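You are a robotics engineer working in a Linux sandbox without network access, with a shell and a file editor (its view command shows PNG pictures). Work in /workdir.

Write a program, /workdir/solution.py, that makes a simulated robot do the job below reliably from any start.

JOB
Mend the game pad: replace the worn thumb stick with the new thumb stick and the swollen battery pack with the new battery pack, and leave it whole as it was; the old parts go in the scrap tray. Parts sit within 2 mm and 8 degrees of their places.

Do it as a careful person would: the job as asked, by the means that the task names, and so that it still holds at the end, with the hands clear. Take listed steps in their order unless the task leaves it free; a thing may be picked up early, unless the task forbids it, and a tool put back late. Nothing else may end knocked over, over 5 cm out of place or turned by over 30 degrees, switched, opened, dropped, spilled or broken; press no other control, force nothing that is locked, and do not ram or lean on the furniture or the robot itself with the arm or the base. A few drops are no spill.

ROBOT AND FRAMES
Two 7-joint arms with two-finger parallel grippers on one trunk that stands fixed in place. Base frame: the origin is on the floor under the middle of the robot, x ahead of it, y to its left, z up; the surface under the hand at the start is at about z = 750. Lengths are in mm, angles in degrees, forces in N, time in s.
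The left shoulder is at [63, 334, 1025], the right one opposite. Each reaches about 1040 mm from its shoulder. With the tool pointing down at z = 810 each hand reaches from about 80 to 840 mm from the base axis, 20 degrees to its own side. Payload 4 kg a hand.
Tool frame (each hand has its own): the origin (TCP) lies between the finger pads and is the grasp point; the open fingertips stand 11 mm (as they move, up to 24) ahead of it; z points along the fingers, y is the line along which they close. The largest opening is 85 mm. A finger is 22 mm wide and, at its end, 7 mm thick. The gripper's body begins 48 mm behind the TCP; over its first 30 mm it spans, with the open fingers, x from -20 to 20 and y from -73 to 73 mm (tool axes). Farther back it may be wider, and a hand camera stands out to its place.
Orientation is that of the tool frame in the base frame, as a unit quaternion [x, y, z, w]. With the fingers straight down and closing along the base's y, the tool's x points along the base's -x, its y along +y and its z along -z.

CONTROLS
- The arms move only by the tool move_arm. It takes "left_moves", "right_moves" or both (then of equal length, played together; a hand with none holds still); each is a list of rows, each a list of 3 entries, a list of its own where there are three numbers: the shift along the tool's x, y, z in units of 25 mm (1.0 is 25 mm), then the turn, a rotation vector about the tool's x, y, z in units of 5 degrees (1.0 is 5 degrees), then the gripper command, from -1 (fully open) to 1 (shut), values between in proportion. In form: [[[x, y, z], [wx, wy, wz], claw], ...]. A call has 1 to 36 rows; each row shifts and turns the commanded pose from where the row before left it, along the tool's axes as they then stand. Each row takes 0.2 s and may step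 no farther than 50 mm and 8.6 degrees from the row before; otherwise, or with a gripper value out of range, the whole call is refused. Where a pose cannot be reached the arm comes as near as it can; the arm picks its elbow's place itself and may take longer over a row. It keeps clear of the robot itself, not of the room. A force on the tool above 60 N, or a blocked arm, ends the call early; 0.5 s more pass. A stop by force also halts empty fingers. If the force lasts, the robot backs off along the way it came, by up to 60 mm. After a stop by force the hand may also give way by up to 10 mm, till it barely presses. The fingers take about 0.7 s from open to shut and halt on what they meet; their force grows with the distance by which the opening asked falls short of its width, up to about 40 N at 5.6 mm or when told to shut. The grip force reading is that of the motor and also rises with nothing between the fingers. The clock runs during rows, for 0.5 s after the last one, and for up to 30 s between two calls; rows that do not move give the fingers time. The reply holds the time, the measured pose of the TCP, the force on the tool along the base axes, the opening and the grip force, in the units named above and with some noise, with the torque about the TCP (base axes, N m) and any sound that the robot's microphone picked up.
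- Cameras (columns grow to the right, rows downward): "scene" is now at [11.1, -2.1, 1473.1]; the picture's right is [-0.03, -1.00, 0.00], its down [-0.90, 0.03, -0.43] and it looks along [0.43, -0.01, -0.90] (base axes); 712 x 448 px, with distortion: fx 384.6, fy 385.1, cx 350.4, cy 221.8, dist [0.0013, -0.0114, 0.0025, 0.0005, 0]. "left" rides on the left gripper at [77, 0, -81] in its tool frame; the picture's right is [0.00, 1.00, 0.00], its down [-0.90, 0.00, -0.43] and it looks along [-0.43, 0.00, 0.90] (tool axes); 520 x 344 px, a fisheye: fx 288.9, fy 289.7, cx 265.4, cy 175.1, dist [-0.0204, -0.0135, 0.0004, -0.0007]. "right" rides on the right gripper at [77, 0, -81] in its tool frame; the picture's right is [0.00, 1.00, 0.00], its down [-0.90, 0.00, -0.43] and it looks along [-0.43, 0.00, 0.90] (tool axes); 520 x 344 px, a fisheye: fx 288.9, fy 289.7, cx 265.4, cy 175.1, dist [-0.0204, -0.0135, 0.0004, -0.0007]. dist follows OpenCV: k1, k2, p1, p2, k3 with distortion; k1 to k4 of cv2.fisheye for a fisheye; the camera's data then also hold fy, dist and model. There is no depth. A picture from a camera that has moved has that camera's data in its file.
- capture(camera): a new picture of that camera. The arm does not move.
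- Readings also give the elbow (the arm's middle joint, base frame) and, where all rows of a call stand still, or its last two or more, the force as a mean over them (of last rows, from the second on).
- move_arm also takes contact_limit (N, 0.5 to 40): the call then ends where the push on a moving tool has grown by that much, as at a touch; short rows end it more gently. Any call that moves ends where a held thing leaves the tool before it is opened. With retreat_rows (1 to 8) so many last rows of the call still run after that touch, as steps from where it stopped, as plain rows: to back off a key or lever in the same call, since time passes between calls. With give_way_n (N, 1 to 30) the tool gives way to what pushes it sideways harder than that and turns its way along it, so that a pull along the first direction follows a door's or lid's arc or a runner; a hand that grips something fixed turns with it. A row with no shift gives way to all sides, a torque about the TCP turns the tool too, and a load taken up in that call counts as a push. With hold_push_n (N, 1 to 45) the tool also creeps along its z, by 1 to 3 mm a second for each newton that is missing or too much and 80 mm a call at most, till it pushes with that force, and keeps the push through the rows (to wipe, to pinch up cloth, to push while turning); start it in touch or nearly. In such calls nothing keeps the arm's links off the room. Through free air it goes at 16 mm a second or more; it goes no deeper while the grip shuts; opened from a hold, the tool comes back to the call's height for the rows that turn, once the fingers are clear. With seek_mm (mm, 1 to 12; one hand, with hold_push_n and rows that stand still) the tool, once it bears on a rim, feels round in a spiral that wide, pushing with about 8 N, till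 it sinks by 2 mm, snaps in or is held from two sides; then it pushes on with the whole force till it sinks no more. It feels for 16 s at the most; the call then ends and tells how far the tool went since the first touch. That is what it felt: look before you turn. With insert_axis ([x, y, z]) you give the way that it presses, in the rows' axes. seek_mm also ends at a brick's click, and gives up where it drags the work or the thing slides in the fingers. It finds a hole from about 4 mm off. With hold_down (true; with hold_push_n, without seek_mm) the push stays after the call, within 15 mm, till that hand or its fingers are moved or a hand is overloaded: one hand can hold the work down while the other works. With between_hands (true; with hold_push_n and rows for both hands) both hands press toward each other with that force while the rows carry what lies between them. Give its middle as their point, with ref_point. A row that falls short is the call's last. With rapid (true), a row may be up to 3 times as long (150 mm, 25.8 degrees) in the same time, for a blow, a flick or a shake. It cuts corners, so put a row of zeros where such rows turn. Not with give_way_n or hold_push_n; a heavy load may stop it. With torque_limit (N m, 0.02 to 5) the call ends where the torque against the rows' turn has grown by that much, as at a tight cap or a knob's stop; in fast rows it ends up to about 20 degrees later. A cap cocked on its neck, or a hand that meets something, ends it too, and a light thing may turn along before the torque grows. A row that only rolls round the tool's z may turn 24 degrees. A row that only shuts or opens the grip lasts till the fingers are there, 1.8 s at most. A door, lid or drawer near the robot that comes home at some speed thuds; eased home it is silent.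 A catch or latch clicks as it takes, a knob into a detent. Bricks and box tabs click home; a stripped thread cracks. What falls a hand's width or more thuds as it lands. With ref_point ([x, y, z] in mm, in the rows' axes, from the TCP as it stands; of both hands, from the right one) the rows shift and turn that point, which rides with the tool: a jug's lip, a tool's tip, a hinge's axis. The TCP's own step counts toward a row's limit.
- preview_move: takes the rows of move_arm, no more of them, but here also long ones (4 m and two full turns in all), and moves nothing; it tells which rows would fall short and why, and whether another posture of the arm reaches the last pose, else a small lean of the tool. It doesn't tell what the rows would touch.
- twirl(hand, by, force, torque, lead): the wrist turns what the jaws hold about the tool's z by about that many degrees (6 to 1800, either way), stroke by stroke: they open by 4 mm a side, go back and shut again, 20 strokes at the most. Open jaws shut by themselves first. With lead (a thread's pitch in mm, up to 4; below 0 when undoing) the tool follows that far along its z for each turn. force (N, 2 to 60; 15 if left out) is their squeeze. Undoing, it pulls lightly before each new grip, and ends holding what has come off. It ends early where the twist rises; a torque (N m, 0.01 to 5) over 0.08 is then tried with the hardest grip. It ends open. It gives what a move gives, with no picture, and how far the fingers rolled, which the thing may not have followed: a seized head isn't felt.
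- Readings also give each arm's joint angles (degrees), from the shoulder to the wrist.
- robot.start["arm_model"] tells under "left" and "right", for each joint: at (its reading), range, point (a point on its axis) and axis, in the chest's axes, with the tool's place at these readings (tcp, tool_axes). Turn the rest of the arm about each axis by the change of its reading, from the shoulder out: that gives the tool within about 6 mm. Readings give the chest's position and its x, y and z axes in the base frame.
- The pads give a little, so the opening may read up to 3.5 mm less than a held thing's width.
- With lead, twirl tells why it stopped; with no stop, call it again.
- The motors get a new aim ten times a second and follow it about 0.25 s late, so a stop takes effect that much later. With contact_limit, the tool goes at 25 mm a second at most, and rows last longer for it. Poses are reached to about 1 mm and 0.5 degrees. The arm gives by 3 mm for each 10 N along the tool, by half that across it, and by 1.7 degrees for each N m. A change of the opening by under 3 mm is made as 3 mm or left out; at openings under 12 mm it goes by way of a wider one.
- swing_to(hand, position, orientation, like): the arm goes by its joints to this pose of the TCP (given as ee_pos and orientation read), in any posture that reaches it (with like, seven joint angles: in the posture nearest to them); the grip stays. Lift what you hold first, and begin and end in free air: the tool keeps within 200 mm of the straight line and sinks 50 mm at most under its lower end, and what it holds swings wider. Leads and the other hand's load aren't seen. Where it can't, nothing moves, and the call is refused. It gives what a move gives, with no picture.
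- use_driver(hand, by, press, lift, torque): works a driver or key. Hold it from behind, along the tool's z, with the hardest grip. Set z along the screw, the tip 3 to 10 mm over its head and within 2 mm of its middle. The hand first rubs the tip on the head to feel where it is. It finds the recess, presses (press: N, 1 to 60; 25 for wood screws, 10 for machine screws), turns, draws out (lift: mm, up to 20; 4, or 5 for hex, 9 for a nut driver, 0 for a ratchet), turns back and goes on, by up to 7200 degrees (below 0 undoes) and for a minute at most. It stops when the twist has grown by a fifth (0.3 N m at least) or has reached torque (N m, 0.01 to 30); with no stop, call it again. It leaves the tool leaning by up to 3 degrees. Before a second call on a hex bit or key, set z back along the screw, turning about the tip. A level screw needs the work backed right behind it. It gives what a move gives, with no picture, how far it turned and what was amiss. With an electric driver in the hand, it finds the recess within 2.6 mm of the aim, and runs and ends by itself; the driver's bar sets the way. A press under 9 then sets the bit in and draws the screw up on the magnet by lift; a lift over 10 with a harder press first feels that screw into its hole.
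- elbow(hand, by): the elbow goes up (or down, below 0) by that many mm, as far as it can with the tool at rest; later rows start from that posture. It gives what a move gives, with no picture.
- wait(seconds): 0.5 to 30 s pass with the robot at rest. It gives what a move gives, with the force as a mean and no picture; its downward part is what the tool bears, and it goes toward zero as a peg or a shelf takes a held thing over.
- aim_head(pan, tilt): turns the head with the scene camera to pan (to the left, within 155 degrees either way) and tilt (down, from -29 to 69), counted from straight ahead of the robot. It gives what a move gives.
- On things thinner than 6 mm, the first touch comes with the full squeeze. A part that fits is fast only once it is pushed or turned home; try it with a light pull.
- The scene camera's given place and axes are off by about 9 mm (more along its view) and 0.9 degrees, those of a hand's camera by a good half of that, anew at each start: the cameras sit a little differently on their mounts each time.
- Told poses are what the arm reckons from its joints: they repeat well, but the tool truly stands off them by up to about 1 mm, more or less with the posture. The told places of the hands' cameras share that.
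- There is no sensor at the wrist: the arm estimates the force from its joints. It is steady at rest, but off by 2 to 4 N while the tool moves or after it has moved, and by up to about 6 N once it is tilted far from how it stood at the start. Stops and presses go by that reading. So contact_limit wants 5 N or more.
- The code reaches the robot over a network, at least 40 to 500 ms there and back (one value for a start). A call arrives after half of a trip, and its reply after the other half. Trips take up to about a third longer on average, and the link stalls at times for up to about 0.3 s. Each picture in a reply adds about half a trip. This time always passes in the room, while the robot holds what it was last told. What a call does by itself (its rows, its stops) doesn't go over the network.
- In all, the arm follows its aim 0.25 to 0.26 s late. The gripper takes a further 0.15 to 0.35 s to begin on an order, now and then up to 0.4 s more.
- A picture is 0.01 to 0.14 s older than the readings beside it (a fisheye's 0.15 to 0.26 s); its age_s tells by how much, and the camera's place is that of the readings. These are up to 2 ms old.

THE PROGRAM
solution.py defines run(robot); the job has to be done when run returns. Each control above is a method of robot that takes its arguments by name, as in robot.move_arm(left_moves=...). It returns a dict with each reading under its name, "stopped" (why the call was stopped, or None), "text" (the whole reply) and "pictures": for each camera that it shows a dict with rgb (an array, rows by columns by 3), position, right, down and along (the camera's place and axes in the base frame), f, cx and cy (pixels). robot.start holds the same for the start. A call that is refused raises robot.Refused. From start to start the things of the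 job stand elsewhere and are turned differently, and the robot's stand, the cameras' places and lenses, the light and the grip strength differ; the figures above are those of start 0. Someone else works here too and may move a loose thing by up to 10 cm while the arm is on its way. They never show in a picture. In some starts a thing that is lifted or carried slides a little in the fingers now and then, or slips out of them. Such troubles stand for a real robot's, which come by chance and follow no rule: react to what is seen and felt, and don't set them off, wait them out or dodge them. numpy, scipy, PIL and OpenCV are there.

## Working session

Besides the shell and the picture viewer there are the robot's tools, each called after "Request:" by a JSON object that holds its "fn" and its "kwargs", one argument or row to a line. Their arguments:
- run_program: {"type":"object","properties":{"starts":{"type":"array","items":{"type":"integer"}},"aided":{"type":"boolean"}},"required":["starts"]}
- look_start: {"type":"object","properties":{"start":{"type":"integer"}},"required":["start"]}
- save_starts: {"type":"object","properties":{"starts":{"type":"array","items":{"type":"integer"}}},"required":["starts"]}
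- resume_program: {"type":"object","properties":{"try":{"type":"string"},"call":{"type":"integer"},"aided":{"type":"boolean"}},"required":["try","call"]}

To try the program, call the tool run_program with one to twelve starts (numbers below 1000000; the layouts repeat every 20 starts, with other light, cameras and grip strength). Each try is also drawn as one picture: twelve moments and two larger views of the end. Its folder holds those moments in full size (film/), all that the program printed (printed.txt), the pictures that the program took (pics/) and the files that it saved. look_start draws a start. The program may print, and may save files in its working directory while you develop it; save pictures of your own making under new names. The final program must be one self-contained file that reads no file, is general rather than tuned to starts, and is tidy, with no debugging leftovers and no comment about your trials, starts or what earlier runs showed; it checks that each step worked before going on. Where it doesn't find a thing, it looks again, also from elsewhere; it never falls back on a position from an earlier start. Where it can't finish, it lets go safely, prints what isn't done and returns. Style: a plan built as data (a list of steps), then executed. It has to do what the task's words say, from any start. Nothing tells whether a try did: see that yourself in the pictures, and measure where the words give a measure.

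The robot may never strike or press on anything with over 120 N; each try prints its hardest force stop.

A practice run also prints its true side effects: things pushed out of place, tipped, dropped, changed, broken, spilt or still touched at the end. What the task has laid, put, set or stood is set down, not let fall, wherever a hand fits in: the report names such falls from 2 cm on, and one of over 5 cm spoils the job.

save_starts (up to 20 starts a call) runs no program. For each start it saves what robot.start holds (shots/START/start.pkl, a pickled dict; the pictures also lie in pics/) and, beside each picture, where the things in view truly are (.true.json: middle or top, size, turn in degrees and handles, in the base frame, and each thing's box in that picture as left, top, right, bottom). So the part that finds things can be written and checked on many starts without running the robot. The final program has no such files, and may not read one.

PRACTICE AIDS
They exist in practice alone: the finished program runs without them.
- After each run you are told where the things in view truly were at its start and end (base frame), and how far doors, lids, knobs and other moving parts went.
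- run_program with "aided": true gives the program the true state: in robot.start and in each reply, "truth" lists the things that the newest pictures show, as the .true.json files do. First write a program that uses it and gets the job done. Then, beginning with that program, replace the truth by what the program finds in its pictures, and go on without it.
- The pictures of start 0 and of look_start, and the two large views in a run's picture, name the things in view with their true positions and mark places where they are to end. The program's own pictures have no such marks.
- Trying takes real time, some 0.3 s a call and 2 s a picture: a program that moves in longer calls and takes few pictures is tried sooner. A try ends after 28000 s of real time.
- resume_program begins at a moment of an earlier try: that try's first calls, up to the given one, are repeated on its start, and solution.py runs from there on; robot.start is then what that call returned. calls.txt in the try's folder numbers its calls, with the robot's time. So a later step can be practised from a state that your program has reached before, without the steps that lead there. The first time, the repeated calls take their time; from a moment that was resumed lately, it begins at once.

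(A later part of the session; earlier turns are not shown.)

```bash
cd /workdir && sed -n 1,340p dev/p5_job.py
```

```text
# ---------------------------------------------------------------- the job

MAP_STEP = 2.5
CARRY_HEIGHTS = (33, 48)    # of a carried part's foot over the bench
HOLDER_LEANS = [(27, 0), (26, 12), (25, 22), (25, 32), (22, -15)]   # away from the other hand, and from the robot
ENTERED = 2.4               # a part that stops within this height of its seat has gone in
FEEL_ROUND = [(0, 0), (0.8, 0), (-0.8, 0), (0, 0.7), (0, -0.7), (1.6, 0), (-1.6, 0), (0, 0)]
TRIES = 8


def gap_to(thing, pose, points):
    """How far points lie outside a thing's footprint, seen from above; below 0 inside it."""
    to_plan = inv(flat(pose, 0))
    corners, local = apply(to_plan @ pose, thing.corners)[:, :2], apply(to_plan, points)[..., :2]
    beyond = np.maximum(corners.min(0) - local, local - corners.max(0))
    return norm(np.maximum(beyond, 0), axis=-1) + np.minimum(beyond.max(-1), 0)


def in_work_area(point):
    return 120 < point[0] < 660 and abs(point[1]) < 560


class Job:
    def __init__(self, robot):
        self.link = Link(robot)
        self.hand, self.holder = Hand(self.link, "left"), Hand(self.link, "right")
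        self.bench = BENCH_HEIGHT
        self.poses, self.unsure = {}, set()
        self.seated, self.scrapped = [SHELL, CLAMP, WORN_STICK, SWOLLEN_PACK], []
        self.tray_spot = np.array([-26.0, 0])
        self.misses = []
        self.holder_leans, self.holder_way_in = list(HOLDER_LEANS), None
        self.head_offset = np.zeros(3)
        self.map_points, self.map_bare = None, None

    # ------------------------------------------------------------ looking

    def overview(self):
        """The bench from the head, with both arms out of the way."""
        self.holder.rest()
        self.hand.rest()
        self.link.call("aim_head", pan=5, tilt=63)
        picture = self.link.call("capture", camera="scene")["pictures"]["scene"]
        return View({**picture, "position": picture["position"] + self.head_offset}, np.eye(4))

    def look_down(self, point, away, shifts=((0, 0),)):
        """Views of a point from above, with the tool so shifted; none if it is out of reach."""
        hand = self.hand
        for tilt in (20, 0, 35):
            for turn in sorted(range(-180, 180, 30), key=abs):
                middle = hand.viewpoint(point, yaw_of(hand.aim) + turn, away, tilt)
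                places = [no_lower(middle @ level(*shift), middle[2, 3]) for shift in shifts]
                if all(map(hand.reaches_from_above, places)) and abs(hand.twist(middle)) < 135:
                    hand.jaws = WIDE_OPEN
                    with suppress(Trouble):
                        return [hand.look_from(place) for place in places]
                    return []
        return []

    def note(self, thing, pose):
        for part in self.scrapped if thing is TRAY else ():
            self.poses[part] = pose @ inv(self.poses[TRAY]) @ self.poses[part]
        self.poses[thing] = pose
        self.unsure.discard(thing)

    def spot(self, view, thing):
        """Find a thing that stands on the bench and note its pose; tells whether it shows."""
        hints = [self.poses[thing]] if thing in self.poses else []
        if thing is BODY:
            colour = "teal" if SHELL in self.seated else "green"
            matches = detect(view, BODY, self.bench, pad_solids(self.seated), colour, hints)
        else:
            matches = detect(view, thing, self.bench, hints=hints)
        if thing not in (BODY, TRAY):
            matches = [m for m in matches if self.top_near(thing, m.pose[:3, 3], 3) <= self.bench]
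        if thing.colour:
            matches = [m for m in matches if in_work_area(m.pose[:3, 3]) and (view.tool is None or m.score > 0.66)]
        else:
            matches = [m for m in matches if m.score > 0.5 + distance(m.pose, hints[0]) / 25]
        if not matches:
            return False
        pose = max(matches, key=lambda m: m.score - sum(distance(m.pose, hint) for hint in hints) / 500).pose
        self.note(thing, flat(self.right_way_round(view, thing, pose), self.bench))
        return True

    def right_way_round(self, view, thing, pose):
        """Of the poses that have the same outline, the one by the label or nearest to the last."""
        if thing is NEW_PACK:
            return read_label(view, pose)
        return min((pose @ level(yaw=turn) for turn in np.arange(0, 360, thing.symmetry)),
                   key=partial(angle_between, self.poses.get(thing, pose)))

    def look_for(self, thing):
        """Views round a thing's last place, then from the head if it is large, then all over the bench."""
        last = self.poses.get(thing, level(400, 100))
        yield from self.look_down(flat(last, self.bench)[:3, 3], 290)
        if thing in (BODY, TRAY):
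            yield self.overview()
        places = [level(x, y, self.bench) for x in (320, 480) for y in (340, 110, -120)]
        for place in sorted(places, key=partial(distance, last)):
            yield from self.look_down(place[:3, 3], 290)

    def suspects(self, view, part):
        """The points in a view where a stray part may lie, the likeliest first."""
        tiles = self.map_points[20::40, 20::40].reshape(-1, 3)
        tiles = tiles[view.shows(apply(inv(view.pose), tiles), -20) & self.on_bench(tiles, 50)]
        matches = [match for tile in tiles for match in map(
            Cube([view], part, partial(self.top_near, part), tile + (0, 0, 10), 54, 20).match, part.turns(90, 30))]
        last = self.poses.get(part, self.poses[BODY])
        matches.sort(key=lambda match: distance(match.pose, last) / 1000 - match.score)
        points = np.array([part.middle(match.pose) for match in (*matches[:1], Match(last, 0), *matches)])
        return filter(in_work_area, points[self.on_bench(points, 20)])

    def examine(self, part, point):
        """Look closely for a part that lies near a point in any way; returns its matches."""
        point = (*point[:2], self.bench + 15)
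        views = self.look_down(point, 200, ((-55, 0), (0, -50), (0, 50)))
        matches = match_anyhow(views, part, partial(self.top_near, part), point) if views else []
        return [Match(self.right_way_round(views[0], part, match.pose),
                      match.score - 0.02 * len(self.misses_at(match.pose))) for match in matches]

    def search(self, thing):
        """Find a thing anew. A poor match of a part counts only once other places have been tried."""
        examined, matches = [], [Match(None, 0)]
        for view in self.look_for(thing):
            if thing in (BODY, TRAY):
                if self.spot(view, thing):
                    return
                continue
            fresh = (point for point in self.suspects(view, thing)
                     if all(norm((point - old)[:2]) > 30 for old in examined))
            for point in islice(fresh, 3):
                examined.append(point)
                matches = ranked(matches + self.examine(thing, point))
                if matches[0].score > max(0.16, thing.sure_score - 0.025 * len(examined)):
                    self.note(thing, matches[0].pose)
                    return
        raise Lost(f"the {thing.name} is not to be seen")

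    def calibrate(self):
        """Find how the hand's camera sits, from high and low views of the pad from two sides."""
        hand, solids, views, edges = self.hand, pad_solids(self.seated), [], []
        for twist in (-90, 90):
            for tilt, away, sideways in ((22, 280, 0), (0, 215, -60), (0, 215, 60)):
                middle = raised(self.poses[BODY], 20)[:3, 3]
                place = hand.viewpoint(middle, hand.yaw_for(middle, twist), away, tilt)
                places = [place @ level(y=sideways + y) for y in (0, -40, 40, -80, 80, -120, 120)]
                views.append(hand.look_from(max(places, key=hand.reaches_from_above)))
                if not self.spot(views[-1], BODY):
                    raise Trouble("the pad is not where it was")
                edges += fit(views[-1:], solids, self.poses[BODY], NEARLY_LYING, (14, 10, 6, 3, 2, 2)).edges
        clear = np.concatenate([found[3] for found in edges])

        def errors(values):
            mount, pad = frame(values[:3], values[3:6]), self.poses[BODY] @ level(*values[6:])
            return np.concatenate([misses(view, found, inv(view.told @ mount) @ pad)
                                   for view, found in zip(views, edges)])

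        values = np.zeros(10)
        for scale in (50, 5, 1.5):
            values = solve(errors, clear, values, [5, 5, 5, 1, 1, 1, 20, 20, 0.15, 5], scale)
        if np.percentile(np.abs(errors(values))[clear], 90) > 1.8:
            raise Trouble("the views of the pad disagree")
        hand.mount = frame(values[:3], values[3:6])
        self.note(BODY, self.poses[BODY] @ level(*values[6:]))
        self.bench = self.poses[BODY][2, 3]

    def track_pad(self, view):
        """Refit the pad in a view by the hand; tells whether it is there."""
        hand = self.hand
        for _ in range(2):
            solids = pad_solids(self.seated)
            if hand.load:
                solids = solids + moved(hand.load.solids, inv(self.poses[BODY]) @ view.tool @ hand.held, 9, False)
            match = fit([view], solids, self.poses[BODY])
            if len(match.edges[0][0]) < 80:
                match = fit([view], solids, self.poses[BODY], (3, 3, 0, 0, 0, 0), (6, 3, 2))
            if match.score > 0.68:
                self.note(BODY, match.pose)
                return True
            if not self.spot(view, BODY):
                break
        return False

    def view_pad(self, turn):
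        """Go to where the hand's camera has the whole pad before it, and measure the pad."""
        for _ in range(4):
            pad = self.poses[BODY]
            self.hand.jaws = WIDE_OPEN
            view = self.hand.look_from(pad @ level(yaw=turn) @ level(-5, 0, HOVER_HEIGHT) @ DOWN)
            if not self.track_pad(view):
                self.search(BODY)
            elif distance(pad, self.poses[BODY]) < 15 and angle_between(pad, self.poses[BODY]) < 10:
                return view
        raise Trouble("the pad cannot be measured")

    def in_tray(self, part):
        """Whether enough of the tray's floor is covered for this part and those before it."""
        if not any(self.spot(view := found, TRAY) for found in self.look_down(self.poses[TRAY][:3, 3], 240)):
            raise Moved(TRAY)
        floor = grid(level(z=TRAY_FLOOR + 5), 112, 86, 1)
        red, seen = view.look_up(view.colour("red"), apply(self.poses[TRAY], floor))
        covered = floor[seen & (red < 0.3)][:, :2]
        if len(covered) < 0.75 * sum(np.prod(thing.size[:2]) for thing in {part, *self.scrapped}):
            return False
        middle = covered.mean(0) + 0.01
        self.tray_spot = np.clip(middle - 49 * middle / norm(middle), (-27, -12), (27, 12))
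        return True

    def fell_into_tray(self, part):
        """Whether a part that got away lies wholly within the tray's walls, on its floor."""
        self.search(part)
        points = apply(inv(self.poses[TRAY]) @ self.poses[part], part.points)
        return all(np.abs(points).max(0)[:2] < np.divide(TRAY.size[:2], 2)) and points[:, 2].min() < TRAY_FLOOR + 5

    # ------------------------------------------------------------ room on the bench

    def top_near(self, part, points, margin):
        """For each point, the top of the highest thing but this part within a margin of it."""
        poses = {**self.poses, **{p: self.poses[BODY] @ p.seat for p in self.seated if BODY in self.poses}}
        tops = np.full(np.shape(points)[:-1], self.bench)
        for thing in poses.keys() - {part}:
            gap, top = gap_to(thing, poses[thing], points), apply(poses[thing], thing.corners)[:, 2].max()
            if thing is TRAY:
                top = np.where(gap < -5 - margin, self.bench + TRAY_FLOOR, top)
            tops = np.maximum(tops, np.where(gap <= margin, top, 0))
        return tops

    def on_bench(self, points, margin=0):
        """Which points lie within a margin of bench top that only the job's things stand on."""
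        bare = cv2.dilate(self.map_bare, np.ones([1 + 2 * int(margin / MAP_STEP)] * 2))
        return sample(bare, (points - self.map_points[0, 0])[None, :, :2] / MAP_STEP)[0] > 0

    def stands_flat(self, part):
        return tilt_of(self.poses[part]) < 8 and self.poses[part][2, 3] < self.bench + 3

    def free_place(self, held):
        """The nearest pose on bare bench for a part so held, with room for the hand."""
        hand, points = self.hand, self.map_points
        part, now = hand.load, hand.aim @ hand.held
        bare = (cv2.erode(self.map_bare, np.ones((11, 11))) > 0) & (self.top_near(part, points, 18) <= self.bench)
        bare &= points[..., 0] < max(pose[0, 3] for thing, pose in self.poses.items() if thing is not part) + 45
        room = cv2.distanceTransform(np.pad(bare, 1).astype(np.uint8), cv2.DIST_L2, 5)[1:-1, 1:-1] * MAP_STEP
        length, width, _ = part.size
        reach = apply(inv(held), [(x, y, z) for x in (-12, 12) for z in range(20, -180, -20)
                                  for y in np.linspace(-0.5, 0.5, 9) * (hand.grip.width + 40)])
        shape = np.r_[grid(level(), length, width, 7).reshape(-1, 3), reach[reach[:, 2] < 95]]
        middles = points[::3, ::3][room[::3, ::3] > min(length, width) / 2]
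        options = []
        for turn in range(-180, 180, 15):
            cells = (middles[:, None] + apply(level(yaw=yaw_of(now) + turn), shape) - points[0, 0]) / MAP_STEP
            margins = sample(room, cells[..., :2]).min(1)
            costs = norm(middles[:, :2] - now[:2, 3], axis=1) + 0.8 * abs(turn) - 12 * np.minimum(margins, 18)
            options += [(costs[i], i, turn) for i in np.flatnonzero(margins > 2)]
        for _, index, turn in sorted(options):
            place = level(*middles[index], yaw_of(now) + turn)
            carried, leaning = place @ inv(hand.held), place @ inv(held)
            if (hand.reaches(carried) and hand.reaches(place @ Grip(width).tool, 20)
                    and distance(place, self.poses[BODY] @ level(120)) > 45
                    and abs(hand.turn_to(carried)) < 170 and abs(hand.last_joint(carried)) < 150
                    and (held is hand.held
                         or hand.reaches(leaning, 20) and abs(hand.twist(leaning)) < 120 and hand.bends_to(leaning))):
                return place
        raise Trouble(f"there is no room for the {part.name} on the bench")

    def carry(self, place):
        """Carry the load to above a place: low, but with room for it to slide in the fingers."""
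        hand = self.hand
        part, start, turn = hand.load, hand.aim @ hand.held, hand.turn_to(place @ inv(hand.held))
        shape = grid(level(), max(part.size[0], 28), part.size[1] + 16, 4)
        path = []
        for share in np.linspace(0, 1, int(max(distance(start, place) / 15, abs(turn) / 7.5)) + 2):
            pose = level(*(1 - share) * start[:3, 3] + share * place[:3, 3], yaw_of(place) + (share - 1) * turn)
            top = self.top_near(part, apply(pose, shape), 26).max() - self.bench
            path.append(flat(pose, self.bench + max(np.clip(top + 17, *CARRY_HEIGHTS), top + 6)))
        hand.glide(*[pose @ inv(hand.held) for pose in (no_lower(start, path[0][2, 3]), *path)], step=18)

    # ------------------------------------------------------------ holding the body

    def hold_body(self):
        """Press the pad down by its ledge with the shut right hand, leaning out of the way."""
        holder, pad = self.holder, self.poses[BODY]
        for lean, pitch in self.holder_leans:
            corner = (11 * np.sign(pitch), 2, tip_reach(0))
            touch = (pad @ level(LEDGE_X, 5 * np.sign(pitch), BOARD, -90) @ DOWN @ frame(turn=(lean, 0, 0))
                     @ frame(turn=(0, -pitch, 0)) @ inv(frame(corner)))
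            way_in = frame(80 * pad[:3, 0]) @ raised(touch, 134)
            if holder.reaches(touch) and holder.reaches(way_in):
                break
        else:
            raise Trouble("the right hand does not reach the pad's ledge")
        if holder.jaws:
            holder.set_jaws(0)
        holder.travel(way_in)
        self.holder_way_in = way_in
        holder.glide(raised(touch, 40))
        if (not self.track_pad(self.hand.look())
                or distance(pad @ level(LEDGE_X), self.poses[BODY] @ level(LEDGE_X)) > 2):
            raise Trouble("the pad has moved")
        if abs(holder.lower(touch, beyond=6)) > 2.5:
            self.holder_leans.sort(key=lambda leans: leans == (lean, pitch))
            raise Trouble("the right hand missed the pad's ledge")
        holder.press(36, hold_down=True)

    def free_body(self):
        if self.holder_way_in is not None:
            self.holder.rise(self.bench + 54, step=20)
            self.holder.glide(self.holder_way_in)
            self.holder_way_in = None
        self.holder.rest()

    # ------------------------------------------------------------ taking parts

    def seize(self, part, grip):
        """Go down round a part and grip it."""
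        hand, tool = self.hand, self.poses[part] @ grip.tool
        hand.jaws = grip.width + JAW_ROOM
        hand.travel(tool @ level(z=-88))
        if hand.lower(tool) < 3:
            hand.grip = grip
            hand.set_jaws(0)
            if hand.holds():
                hand.load, self.misses = part, []
                hand.held = grip.footing(part, 0)[0] if grip.lean else inv(hand.pose) @ self.poses[part]
                return
            hand.set_jaws(grip.width + JAW_ROOM)
        self.misses.append((self.poses[part], grip))
        self.unsure.add(part)
        raise Trouble(f"the fingers missed the {part.name}")

    def misses_at(self, pose):
        """The grips that have failed on a part at this pose."""
        return [grip for place, grip in self.misses if distance(place, pose) < 12]

    def take_out(self, part):
        """Draw a part out of the pad. Against a push fit the right hand holds the body down."""
        hand = self.hand
        turn = 0 if part.push else self.easy_turn()
        self.view_pad(turn)
        if part.push:
```

```bash
cd /workdir && sed -n 341,700p dev/p5_job.py
```

```text
            self.hold_body()
        self.poses[part] = self.poses[BODY] @ part.seat
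        self.link.sounds = ""
        self.seize(part, Grip(part.size[1], turn, shift=6 * (part is CLAMP)))
        gripped = hand.aim
        hand.move(raised(gripped, 16), step=2, settle=2)
        if part.push and "pop" not in self.link.sounds and not self.came_free():
            hand.lower(gripped)
            raise Trouble(f"the {part.name} did not come free")
        self.seated.remove(part)
        self.free_body()
        hand.check_load()

    def came_free(self):
        """Whether the load hangs level and easy in the fingers while the pad stays on the bench."""
        hand, view = self.hand, self.hand.look()
        return hand.holds() and abs(hand.read("force")[2]) < TOUCH and hand.follow_load(view) and self.track_pad(view)

    def easy_turn(self):
        """The tool's turn on the pad, along it or against it, that suits the hand's last joint."""
        return min((0, 180), key=lambda turn: abs(self.hand.twist(self.poses[BODY] @ Grip(0, turn).tool)))

    def grip_cost(self, part, grip):
        """How poor a way to take a loose part is, now and for what follows."""
        hand, tool = self.hand, self.poses[part] @ grip.tool
        points = apply(tool, grip.hand_points())
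        clash = max(0, (self.top_near(part, points, 0.5) + 0.7 - points[:, 2]).max())
        near_clutter = np.mean(~self.on_bench(points, 5) & (points[:, 2] < self.bench + 85))
        tilt_left = abs(wrap(grip.lean - grip.righting_lean))
        fall = grip.footing(part, grip.righting_lean)[1]
        unhandy = {0: 0, 90: 400, 180: 300}[abs(wrap(grip.turn - self.easy_turn(), part.seat_symmetry))]
        failed = sum(old.turn == grip.turn and abs(wrap(old.lean - grip.lean)) < 20
                     for old in self.misses_at(self.poses[part]))
        return (400 * clash + 400 * near_clutter + 10 * max(0, 130 - grip.contact(part)) + 3000 * failed
                + 10 * tilt_of(tool @ DOWN) + 20 * tilt_left + 30 * fall + 8 * abs(grip.shift) + 3 * abs(grip.depth)
                + 600 * (not grip.is_square(part)) + unhandy + abs(hand.twist(tool) - 40))

    def choose_grip(self, part):
        """The best way to take a loose part, however it lies."""
        hand, pose, grips = self.hand, self.poses[part], []
        for turn, slant, way, depth in product((0, 90, 180, 270), range(-30, 31, 15), (0, -1, 1), (0, -2, -6, 3, 6)):
            along, width = part.size[1::-1] if turn % 180 else part.size[:2]
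            x, _, z = (pose @ level(yaw=turn))[2, :3]
            grip = Grip(width, turn, round(np.degrees(np.arctan2(x, z))) + slant, way * along / 4, depth)
            if width + JAW_ROOM < WIDE_OPEN and grip.contact(part) > 35:
                grips.append(grip)
        for grip in sorted(grips, key=partial(self.grip_cost, part)):
            tool = pose @ grip.tool
            if hand.reaches_from_above(tool) and (grip.is_square(part) or hand.bends_to(tool)):
                return grip
        raise Trouble(f"the {part.name} is out of reach")

    def pick_up(self, part):
        """Take a loose part; tells whether it is held squarely enough to be fitted."""
        hand = self.hand
        for _ in range(4):
            searched = part in self.unsure
            if searched:
                self.search(part)
            standing = self.stands_flat(part)
            if standing:
                self.note(part, flat(self.poses[part], self.bench))
            grip, expected = self.choose_grip(part), self.poses[part]
            hand.jaws = min(grip.width + 40, WIDE_OPEN)
            if standing and not self.spot(hand.look_from(expected @ grip.tool @ level(z=-88)), part) and not searched:
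                self.unsure.add(part)
            elif distance(expected, self.poses[part]) < 15 and angle_between(expected, self.poses[part]) < 12:
                break
        self.seize(part, grip)
        square = standing and grip.is_square(part)
        if square:
            view = hand.look()
            between = view.tool @ level(y=hand.jaw_middle) @ inv(grip.tool)
            match = fit([view], part.solids, flat(between, self.bench), (3, 0.3, 0, 0, 0, 0.5), (5, 3, 2))
            hand.held = inv(view.tool) @ match.pose
            hand.jaw_middle, square = hand.held[1, 3], match.score > 0.45
        hand.glide(raised(hand.aim, 15), step=5)
        return square

    # ------------------------------------------------------------ leaving parts

    def release(self):
        hand = self.hand
        pose = hand.pose @ hand.held
        self.poses[hand.load] = flat(pose, self.top_near(hand.load, pose[:3, 3], 0))
        self.unsure.add(hand.load)
        hand.load = None
        hand.set_jaws(max(hand.grip.width, hand.opening) + JAW_ROOM)
        hand.rise(self.bench + HOVER_HEIGHT, step=12)

    def set_down(self, place):
        """Carry the load to a place, lower it till it stands and let go."""
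        self.carry(place)
        self.hand.lower(place @ inv(self.hand.held), beyond=8, slack=4)
        self.release()

    def put_away(self):
        """Set the load down on bare bench, as near to upright as the hand can lean."""
        hand, part, lean = self.hand, self.hand.load, self.hand.grip.righting_lean
        held = hand.grip.footing(part, lean)[0] if lean else hand.held
        place = self.free_place(held)
        if lean:
            self.carry(place)
            hand.held = held
        self.set_down(place)
        if abs(lean) < 20:
            self.spot(hand.look(), part)

    def lay_in_tray(self):
        hand, middle = self.hand, self.poses[TRAY][:3, 3]
        yaw = hand.yaw_for(middle, np.clip(hand.read("joint angles")[6], -130, 130))
        self.carry(level(*middle, yaw) @ level(20) @ DOWN @ hand.held)
        if not self.spot(hand.look(), TRAY):
            raise Moved(TRAY)
        self.set_down(level(*apply(self.poses[TRAY], (*self.tray_spot, TRAY_FLOOR)), yaw_of(hand.aim @ hand.held)))

    def beside_pad(self, seat):
        """A place for the load off its seat's side, from where the camera has the pad before it."""
        hand = self.hand
        aside = min((BODY.size[1] + hand.load.size[1]) / 2 + 10, 55)
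        tools = [self.poses[BODY] @ seat @ inv(hand.held) @ level(-45, y) for y in (-aside, aside, 0)]
        tools[:2] = sorted(tools[:2], key=partial(distance, hand.aim))
        for tool in tools:
            if hand.reaches(tool, 10) and self.on_bench(grid(tool, 40, 2 * aside, 10).reshape(-1, 3), 5).all():
                break
        return tool @ hand.held

    def line_up(self):
        """Bring the load to just over its seat; returns the tool's pose with the part home."""
        hand, part = self.hand, self.hand.load
        handy = Grip(0, self.easy_turn()).tool @ hand.held
        seat = min((part.seat @ level(yaw=turn) for turn in range(0, 360, part.seat_symmetry)),
                   key=lambda seat: angle_between(seat, handy))
        for _ in range(3):
            pad = self.poses[BODY]
            self.carry(self.beside_pad(seat))
            if not self.track_pad(hand.look()):
                raise Moved(BODY)
            if distance(pad, self.poses[BODY]) < 15:
                break
        pad = self.poses[BODY]
        self.carry(pad @ seat)
        if hand.lower(raised(pad @ seat @ inv(hand.held), 10)) > 2:
            hand.check_load()
            raise Trouble(f"the {part.name} met something over its seat")
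        view = hand.look()
        if not hand.follow_load(view):
            raise Trouble(f"the {part.name} has slid in the fingers")
        if not self.track_pad(view) or distance(pad @ seat, self.poses[BODY] @ seat) > 4:
            raise Moved(BODY)
        return self.poses[BODY] @ seat @ inv(hand.held)

    def ease_in(self, home):
        """Lower the load into its seat, feeling round for it, and press a push fit."""
        hand, part = self.hand, self.hand.load
        for offset in FEEL_ROUND:
            goal = home @ level(*offset)
            hand.glide(no_lower(hand.aim, goal[2, 3] + 7.5), raised(goal, 7.5), step=3)
            if hand.lower(goal, beyond=3, slack=ENTERED, step=2) < ENTERED:
                break
        hand.check_load()
        if part.push and hand.pose[2, 3] - home[2, 3] < 6:
            hand.press(part.push)
        if "snap" not in self.link.sounds and hand.pose[2, 3] - home[2, 3] > ENTERED:
            raise Trouble(f"the {part.name} did not enter its seat")

    def press_home(self, part):
        """Press on a part in its seat with the shut fingers."""
        hand = self.hand
        top = self.poses[BODY] @ part.seat @ level(0, 0, part.size[2] + tip_reach(0), self.easy_turn()) @ DOWN
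        hand.jaws = 0
        hand.travel(raised(top, 25))
        if abs(hand.lower(top, beyond=4, slack=3)) < 3.5:
            hand.press(part.push + 6)
        hand.rise(self.bench + HOVER_HEIGHT, step=12)

    # ------------------------------------------------------------ the steps

    def survey(self):
        """Find the things and the bare parts of the bench, and calibrate the hand's camera."""
        self.head_offset, self.poses = np.zeros(3), {}
        view = self.overview()
        missing = [t for t in (BODY, TRAY, NEW_STICK, NEW_PACK) if not self.spot(view, t)]
        if BODY in missing:
            self.search(BODY)
        first_seen = self.poses[BODY]
        self.calibrate()
        self.head_offset = (self.poses[BODY] - first_seen)[:3, 3] * [1, 1, 0]
        if norm(self.head_offset) > 42:
            raise Trouble("the pad has moved since the overview")
        view.pose = frame(self.head_offset) @ view.pose
        for thing in self.poses.keys() - {BODY}:
            self.poses[thing] = frame(self.head_offset) @ self.poses[thing]
        self.map_points = grid(level(400, 80, self.bench), 560, 1000, MAP_STEP)
        self.map_bare = bare_bench(view, self.map_points, self.top_near(None, self.map_points, 16) > self.bench)
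        for thing in missing:
            self.search(thing)

    def set_aside(self, part):
        if part in self.seated:
            self.take_out(part)
            self.put_away()
        for _ in range(4):
            if part in self.unsure:
                self.search(part)
            if self.stands_flat(part):
                return
            self.pick_up(part)
            self.put_away()
        raise Trouble(f"the {part.name} does not stand on the bench")

    def scrap(self, part):
        if part in self.seated:
            self.take_out(part)
        elif not self.fell_into_tray(part):
            self.pick_up(part)
        if self.hand.load:
            self.lay_in_tray()
        if not self.in_tray(part):
            raise Trouble(f"the {part.name} is not in the tray")
        self.scrapped.append(part)

    def install(self, part):
        if part in self.seated:
            self.set_aside(part)
        for _ in range(4):
            if self.pick_up(part):
                break
            self.put_away()
        else:
            raise Trouble(f"the {part.name} cannot be gripped squarely")
        self.link.sounds = ""
        self.ease_in(self.line_up())
        self.seated.append(part)
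        self.release()
        view = self.view_pad(self.easy_turn())
        if part.push and not self.link.snapped and sits_at(view, part, self.poses[BODY] @ part.seat):
            self.press_home(part)
            view = self.view_pad(self.easy_turn())
        if not sits_at(view, part, self.poses[BODY] @ part.seat):
            if not self.link.snapped:
                self.seated.remove(part)
            raise Trouble(f"the {part.name} does not sit in its place")
        if part.push and not self.link.snapped:
            raise Trouble(f"the {part.name} did not snap home")

    def finish(self):
        self.hand.rest()

    # ------------------------------------------------------------ when a step fails

    def let_go(self):
        """Take the right hand off the work, and set down what the left one holds."""
        hand = self.hand
        self.free_body()
        if hand.load:
            hand.set_jaws(0)
            if hand.load in self.seated or hand.opening < 3:
                self.release()
            else:
                hand.grip = Grip(hand.opening)
                hand.rise(self.bench + CARRY_HEIGHTS[1] + hand.held[2, 3], step=8)
                self.put_away()
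        if not hand.cramped:
            hand.rise(self.bench + HOVER_HEIGHT, step=12)

    def give_up(self):
        """Let go in any case: on bare bench if that works, else on whatever is under the hand."""
        with suppress(Trouble):
            self.let_go()
        with suppress(Trouble):
            if self.hand.load:
                self.hand.lower(raised(self.hand.aim, self.bench - self.hand.aim[2, 3]))
                self.release()

    def carry_out(self, step):
        """Try a step till it works; tells whether it did."""
        tries = 0
        while tries < TRIES:
            try:
                if tries:
                    self.let_go()
                for thing in self.unsure & {BODY, TRAY}:
                    self.search(thing)
                step.action(self, *step.parts)
                return True
            except Trouble as trouble:
                print(f"{step.words}: {trouble}")
                tries += trouble.tries
                if isinstance(trouble, Moved):
                    self.unsure.add(trouble.thing)
        return False


@dataclass
class Step:
    words: str
    action: object
    parts: tuple = ()


PLAN = [
    Step("find the things", Job.survey),
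    Step("take the face shell off", Job.set_aside, (SHELL,)),
    Step("take the battery clamp off", Job.set_aside, (CLAMP,)),
    Step("scrap the worn thumb stick", Job.scrap, (WORN_STICK,)),
    Step("fit the new thumb stick", Job.install, (NEW_STICK,)),
    Step("scrap the swollen battery pack", Job.scrap, (SWOLLEN_PACK,)),
    Step("fit the new battery pack", Job.install, (NEW_PACK,)),
    Step("put the battery clamp back", Job.install, (CLAMP,)),
    Step("put the face shell back", Job.install, (SHELL,)),
    Step("take the hands clear", Job.finish),
]


def run(robot):
    job = Job(robot)
    for number, step in enumerate(PLAN):
        if not job.carry_out(step):
            job.give_up()
            print("Not done:", "; ".join(left.words for left in PLAN[number:]))
            return
    print("The game pad is mended.")
```

```bash
cd /workdir && cat dev/harness.py; cat dev/build.sh; cat dev/dropsA.py; cat dev/smoke.py
```

```text
# ======== dev harness
import pickle as _pk, builtins as _bi, traceback as _tb, time as _tm
_log=open('log.txt','w'); _S={'n':0,'c':0,'T':{}}
def _L(*a): _log.write(' '.join(map(str,a))+'\n'); _log.flush()
def print(*a): _L('PRINT',*a); _bi.print(_S['c'],*[str(x).split(': ',1)[-1][:60] for x in a])
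_NM={'game pad body':'body','face shell':'shell','worn thumb stick':'wstick','thumb stick':'nstick','battery pack':'npack','swollen battery pack':'spack','battery clamp':'clamp','scrap tray':'tray'}
def _ps(P): return '(%.1f %.1f %.1f y%.1f t%.1f)'%(*P[:3,3],yaw_of(P),min(tilt_of(P),180-tilt_of(P)))
_call=Link.call
def _c(self,control,**k):
    r=_call(self,control,**k); _S['c']+=1; R=self.readings
    h='right' if ('right_moves' in k or k.get('hand')=='right' or k.get('camera')=='right') else 'left'
    extra=[l[:150] for l in r['text'].split('\n') if not l.startswith(('left_','right_','clock','chest','head','left joints allow','right joints allow','truth','stopped','stops so far'))]
    st=(r.get('stopped') or '').replace('the force on the tool changed by as much as was asked','TOUCH').split('; the commanded')[0]
    if control=='capture':
        d=dict(r['pictures'][k['camera']]); d['truth']=r.get('truth'); d['state']={a:v for a,v in R.items() if a.startswith(('left_','right_'))}
        j=_S.get('job'); hd=j.hand; d['mount']=hd.mount if k['camera']!='scene' else np.eye(4); d['load']=hd.load and hd.load.name; d['held']=hd.held; d['seated']=[p.name for p in j.seated]; d['poses']={t.name:p for t,p in j.poses.items()}; d['bench']=j.bench
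        _pk.dump(d,open('cap_%03d_%s.pkl'%(_S['c'],k['camera']),'wb')); _L(_S['c'],'  cap',k['camera'],*extra)
    else:
        o={a:v for a,v in k.items() if a in('contact_limit','hold_push_n','seek_mm','give_way_n')}
        _L(_S['c'],' ',h[0],control[:4],len(k.get(h+'_moves',[])),*['%s=%s'%(a[:4],v) for a,v in o.items()],'t%d'%R['clock'],'P',*R[h+'_ee_pos'],'F',*R[h+'_force'],'w',R[h+'_gripper_width'],'j',*[int(R[h+'_joint angles'][i]) for i in (2,3,6)],st,*extra)
    ch=[]
    for t in r.get('truth') or []:
        if t['name'] in _NM and 'centre' in t:
            v=np.array(t['centre']+[t['yaw'],t['tilt']]); o=_S['T'].get(t['name'])
            if o is None or np.abs(v-o).max()>0.9: _S['T'][t['name']]=v; ch.append(_NM[t['name']]+' %d %d %d y%d t%d'%tuple(v))
    if ch: _L('        TRUE','; '.join(ch))
    return r
Link.call=_c
def _wrap(n):
    f=getattr(Job,n)
    def g(self,*a,**k):
        _S['job']=self
        nm=[getattr(x,'name',None) or getattr(x,'side',None) for x in a if isinstance(x,(Thing,Hand))]
        if n not in ('spot','track_pad','__init__'): _L('>',n,*nm)
        r=f(self,*a,**k)
        if n=='spot': _L('      spot',*nm,r and _ps(self.poses[a[1]]),_S.get('det'))
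        if n=='examine': _L('      examine',np.round(a[1][:2]),'%.2f'%r.score,r.score and _ps(r.pose),r.score and tip_of(r.pose))
        if n=='in_tray': _L('      in_tray',r,self.tray_spot.round())
        if n=='calibrate': _L('      mount',np.round(self.hand.mount[:3,3],1),np.round(turn_of(self.hand.mount),2),'bench %.2f'%self.bench)
        if n in('pick_up','take_out'): _L('      held',_ps(self.hand.held),*np.round(list(vars(self.hand.grip).values()),1))
        return r
    setattr(Job,n,g)
for _n in [n for n,f in vars(Job).items() if callable(f) and n not in ('note','right_way_round','misses_at','look_for','stands_flat','suspects','look_down','top_near','free_body','choose_grip','overview','seize','release','easy_turn','tray_floor','carry_out','carry','set_down','free_place')]: _wrap(_n)
for _s in PLAN: _s.action=getattr(Job,_s.action.__name__)
_det=detect
def detect(*a,**k):
    r=_det(*a,**k); _S['det']=['%.2f'%m.score for m in r[:3]]; return r
_ma=match_anyhow
def match_anyhow(*a):
    r=list(_ma(*a)); _L('      anyhow',*['%.2f %s %d'%(m.score,_ps(m.pose),tip_of(m.pose)) for m in sorted(r,key=lambda m:-m.score)[:1]]); return r
_fit=fit
def fit(*a,**k):
    m=_fit(*a,**k); import sys
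    n=sys._getframe(1).f_code.co_name
    if n in('follow_load','pick_up','sits_at','track_pad'): _L('      fit',n[:5],_ps(inv(a[2])@m.pose),'%.2f'%m.score,len(m.edges[0][0]))
    return m
_G={k:v for k,v in globals().items() if isinstance(v,Thing) or k in('View','Grip','Hand','Job','Match')}
class _P(_pk.Pickler):
    def persistent_id(s,o):
        if isinstance(o,Link): return 'link'
        for k,v in _G.items():
            if v is o: return k
def _dump(j):
    if j.first_view is None or _S.get('mock'): return
    import copy; k=copy.copy(j); k.first_view=k.map_points=k.map_bare=None
    if not _S.get('based'): _S['based']=1; _pk.dump((dict(j.first_view.picture),j.first_view.pose,j.map_bare),open('base.pkl','wb'))
    with open('state_%03d.pkl'%_S['c'],'wb') as f: _P(f).dump((k,_S['step']))
_co=Job.carry_out
def _co2(self,step): _S['step']=step.words; _dump(self); return _co(self,step)
Job.carry_out=_co2
_lg=Job.let_go
def _lg2(self): _dump(self); return _lg(self)
Job.let_go=_lg2
_SN={'so':1,'co':2,'ws':3,'ns':4,'sp':5,'np':6,'cb':7,'sb':8}; _W=[s.words for s in PLAN]
_carry=Job.carry
def _carry2(self,place):
    key=_S['step']; _S[key]=_S.get(key,0)+1; h=self.hand
    for d in list(_S.get('drops',[])):
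        if _W[_SN[d[0]]]==key and d[1]==_S[key]:
            _S['drops'].remove(d); _L('DROP',*d); a=h.aim@h.held; f=d[2]; t=h.turn_to(place@inv(h.held))
            _carry(self,level(*((1-f)*a+f*place)[:3,3],yaw_of(a)+f*t)); a=h.aim
            if d[3]:
                Q=frame((0,0,20),(0,d[3],0))@level(z=-20)
                c=[a@level(yaw=y) for y in range(-150,151,15)]; c=[b for b in c if h.reaches(b@Q,15) and h.bends_to(b@Q) and abs(h.twist(b))<130 and abs(h.turn_to(b))<170]
                if c and d[3]>40: a=min(c,key=lambda b:h.wrist(b@Q)[0]); h.move(a)
                with suppress(Trouble): h.move(a@Q,settle=1)
            h.set_jaws(h.grip.width+16)
            h.move(raised(a,18),settle=1); h.set_jaws(0); h.check_load()
    return _carry(self,place)
Job.carry=_carry2
_LAY=[(394,47),(455,15),(462,-4),(505,-119),(372,19),(340,-13),(330,-57),(426,81),(409,32),(426,91),(382,30),(438,58),(434,38),(421,-30),(295,-68),(469,88),(344,73),(440,143),(488,92),(357,70)]
DROPS={}; RESUME=None
_run=run
def run(robot):
    global Job
    t=_tm.process_time(); _L('wall',_tm.strftime('%X')); _S['mock']=type(robot).__name__=='Mock'
    for x in robot.start.get('truth') or []:
        if x['name']=='game pad body' and 'centre' in x: _S['drops']=list(DROPS.get(int(np.argmin(norm(np.array(_LAY)-x['centre'][:2],axis=1))),[]))
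    if _S['mock']: _S['drops']=list(DROPS.get(int(np.argmin(norm(np.array(_LAY)-robot.P[BODY][:2,3],axis=1))),[]))
    if RESUME:
        import base64,lzma,io
        link=Link(robot); _S['drops']=list(DROPS.get('r',[]))
        class U(_pk.Unpickler):
            def persistent_load(s,k): return link if k=='link' else _G[k]
        f=io.BytesIO(lzma.decompress(base64.b64decode(RESUME))); j,w=U(f).load(); _S['job']=j
        pic,pose,j.map_bare=_pk.load(f); j.first_view=View(pic,np.eye(4)); j.first_view.pose=pose; j.map_points=grid(level(400,80,j.bench),560,1000,MAP_STEP)
        del PLAN[:_W.index(w)]; Job=lambda r:j; _S['step']=w
        if STEPS: del PLAN[STEPS:]
        with suppress(Trouble): j.let_go()
    try: _run(robot)
    except Exception: _L(_tb.format_exc()); raise
    _L('cpu',_tm.process_time()-t,'wall',_tm.strftime('%X'))
#!/bin/bash
cd /workdir; cat dev/p0_head.py dev/p1_geometry.py dev/p2_vision.py dev/p3_things.py dev/p4_hands.py dev/p5_job.py > solution.py
[ "$1" = final ] || cat dev/harness.py >> solution.py
python3 -m py_compile solution.py
DROPS={0:[('ns',1,.4,65),('np',2,.5,0)],1:[('ns',2,1,0),('np',2,1,0),('cb',2,1,0),('sb',2,1,0)],2:[('ns',1,1,65),('np',1,1,30)],3:[('ns',2,.5,65),('np',2,.8,20)],
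4:[('ns',2,.9,65),('cb',1,.3,65)],5:[('ws',1,.2,0),('sp',1,.3,0)],9:[('ws',1,.6,65),('sp',1,.7,0)],10:[('co',1,.1,0),('cb',2,.6,0)],11:[('so',1,.1,0),('sb',1,.9,0)],
13:[('so',1,.45,0),('sb',2,.6,0)],16:[('co',1,.6,65),('ns',1,.5,65)],19:[('ws',1,0,65),('sp',1,0,0)]}
import runpy,sys,os
sys.argv=['x']; g={}; exec(open('/workdir/dev/mock.py').read().split("if __name__")[0],g)
class R(g['Mock']):
    def reply(s,*a,**k):
        if s.n>260: raise KeyboardInterrupt
        return super().reply(*a,**k)
try: runpy.run_path('/workdir/solution.py')['run'](R(1))
except KeyboardInterrupt: print('cut')
```

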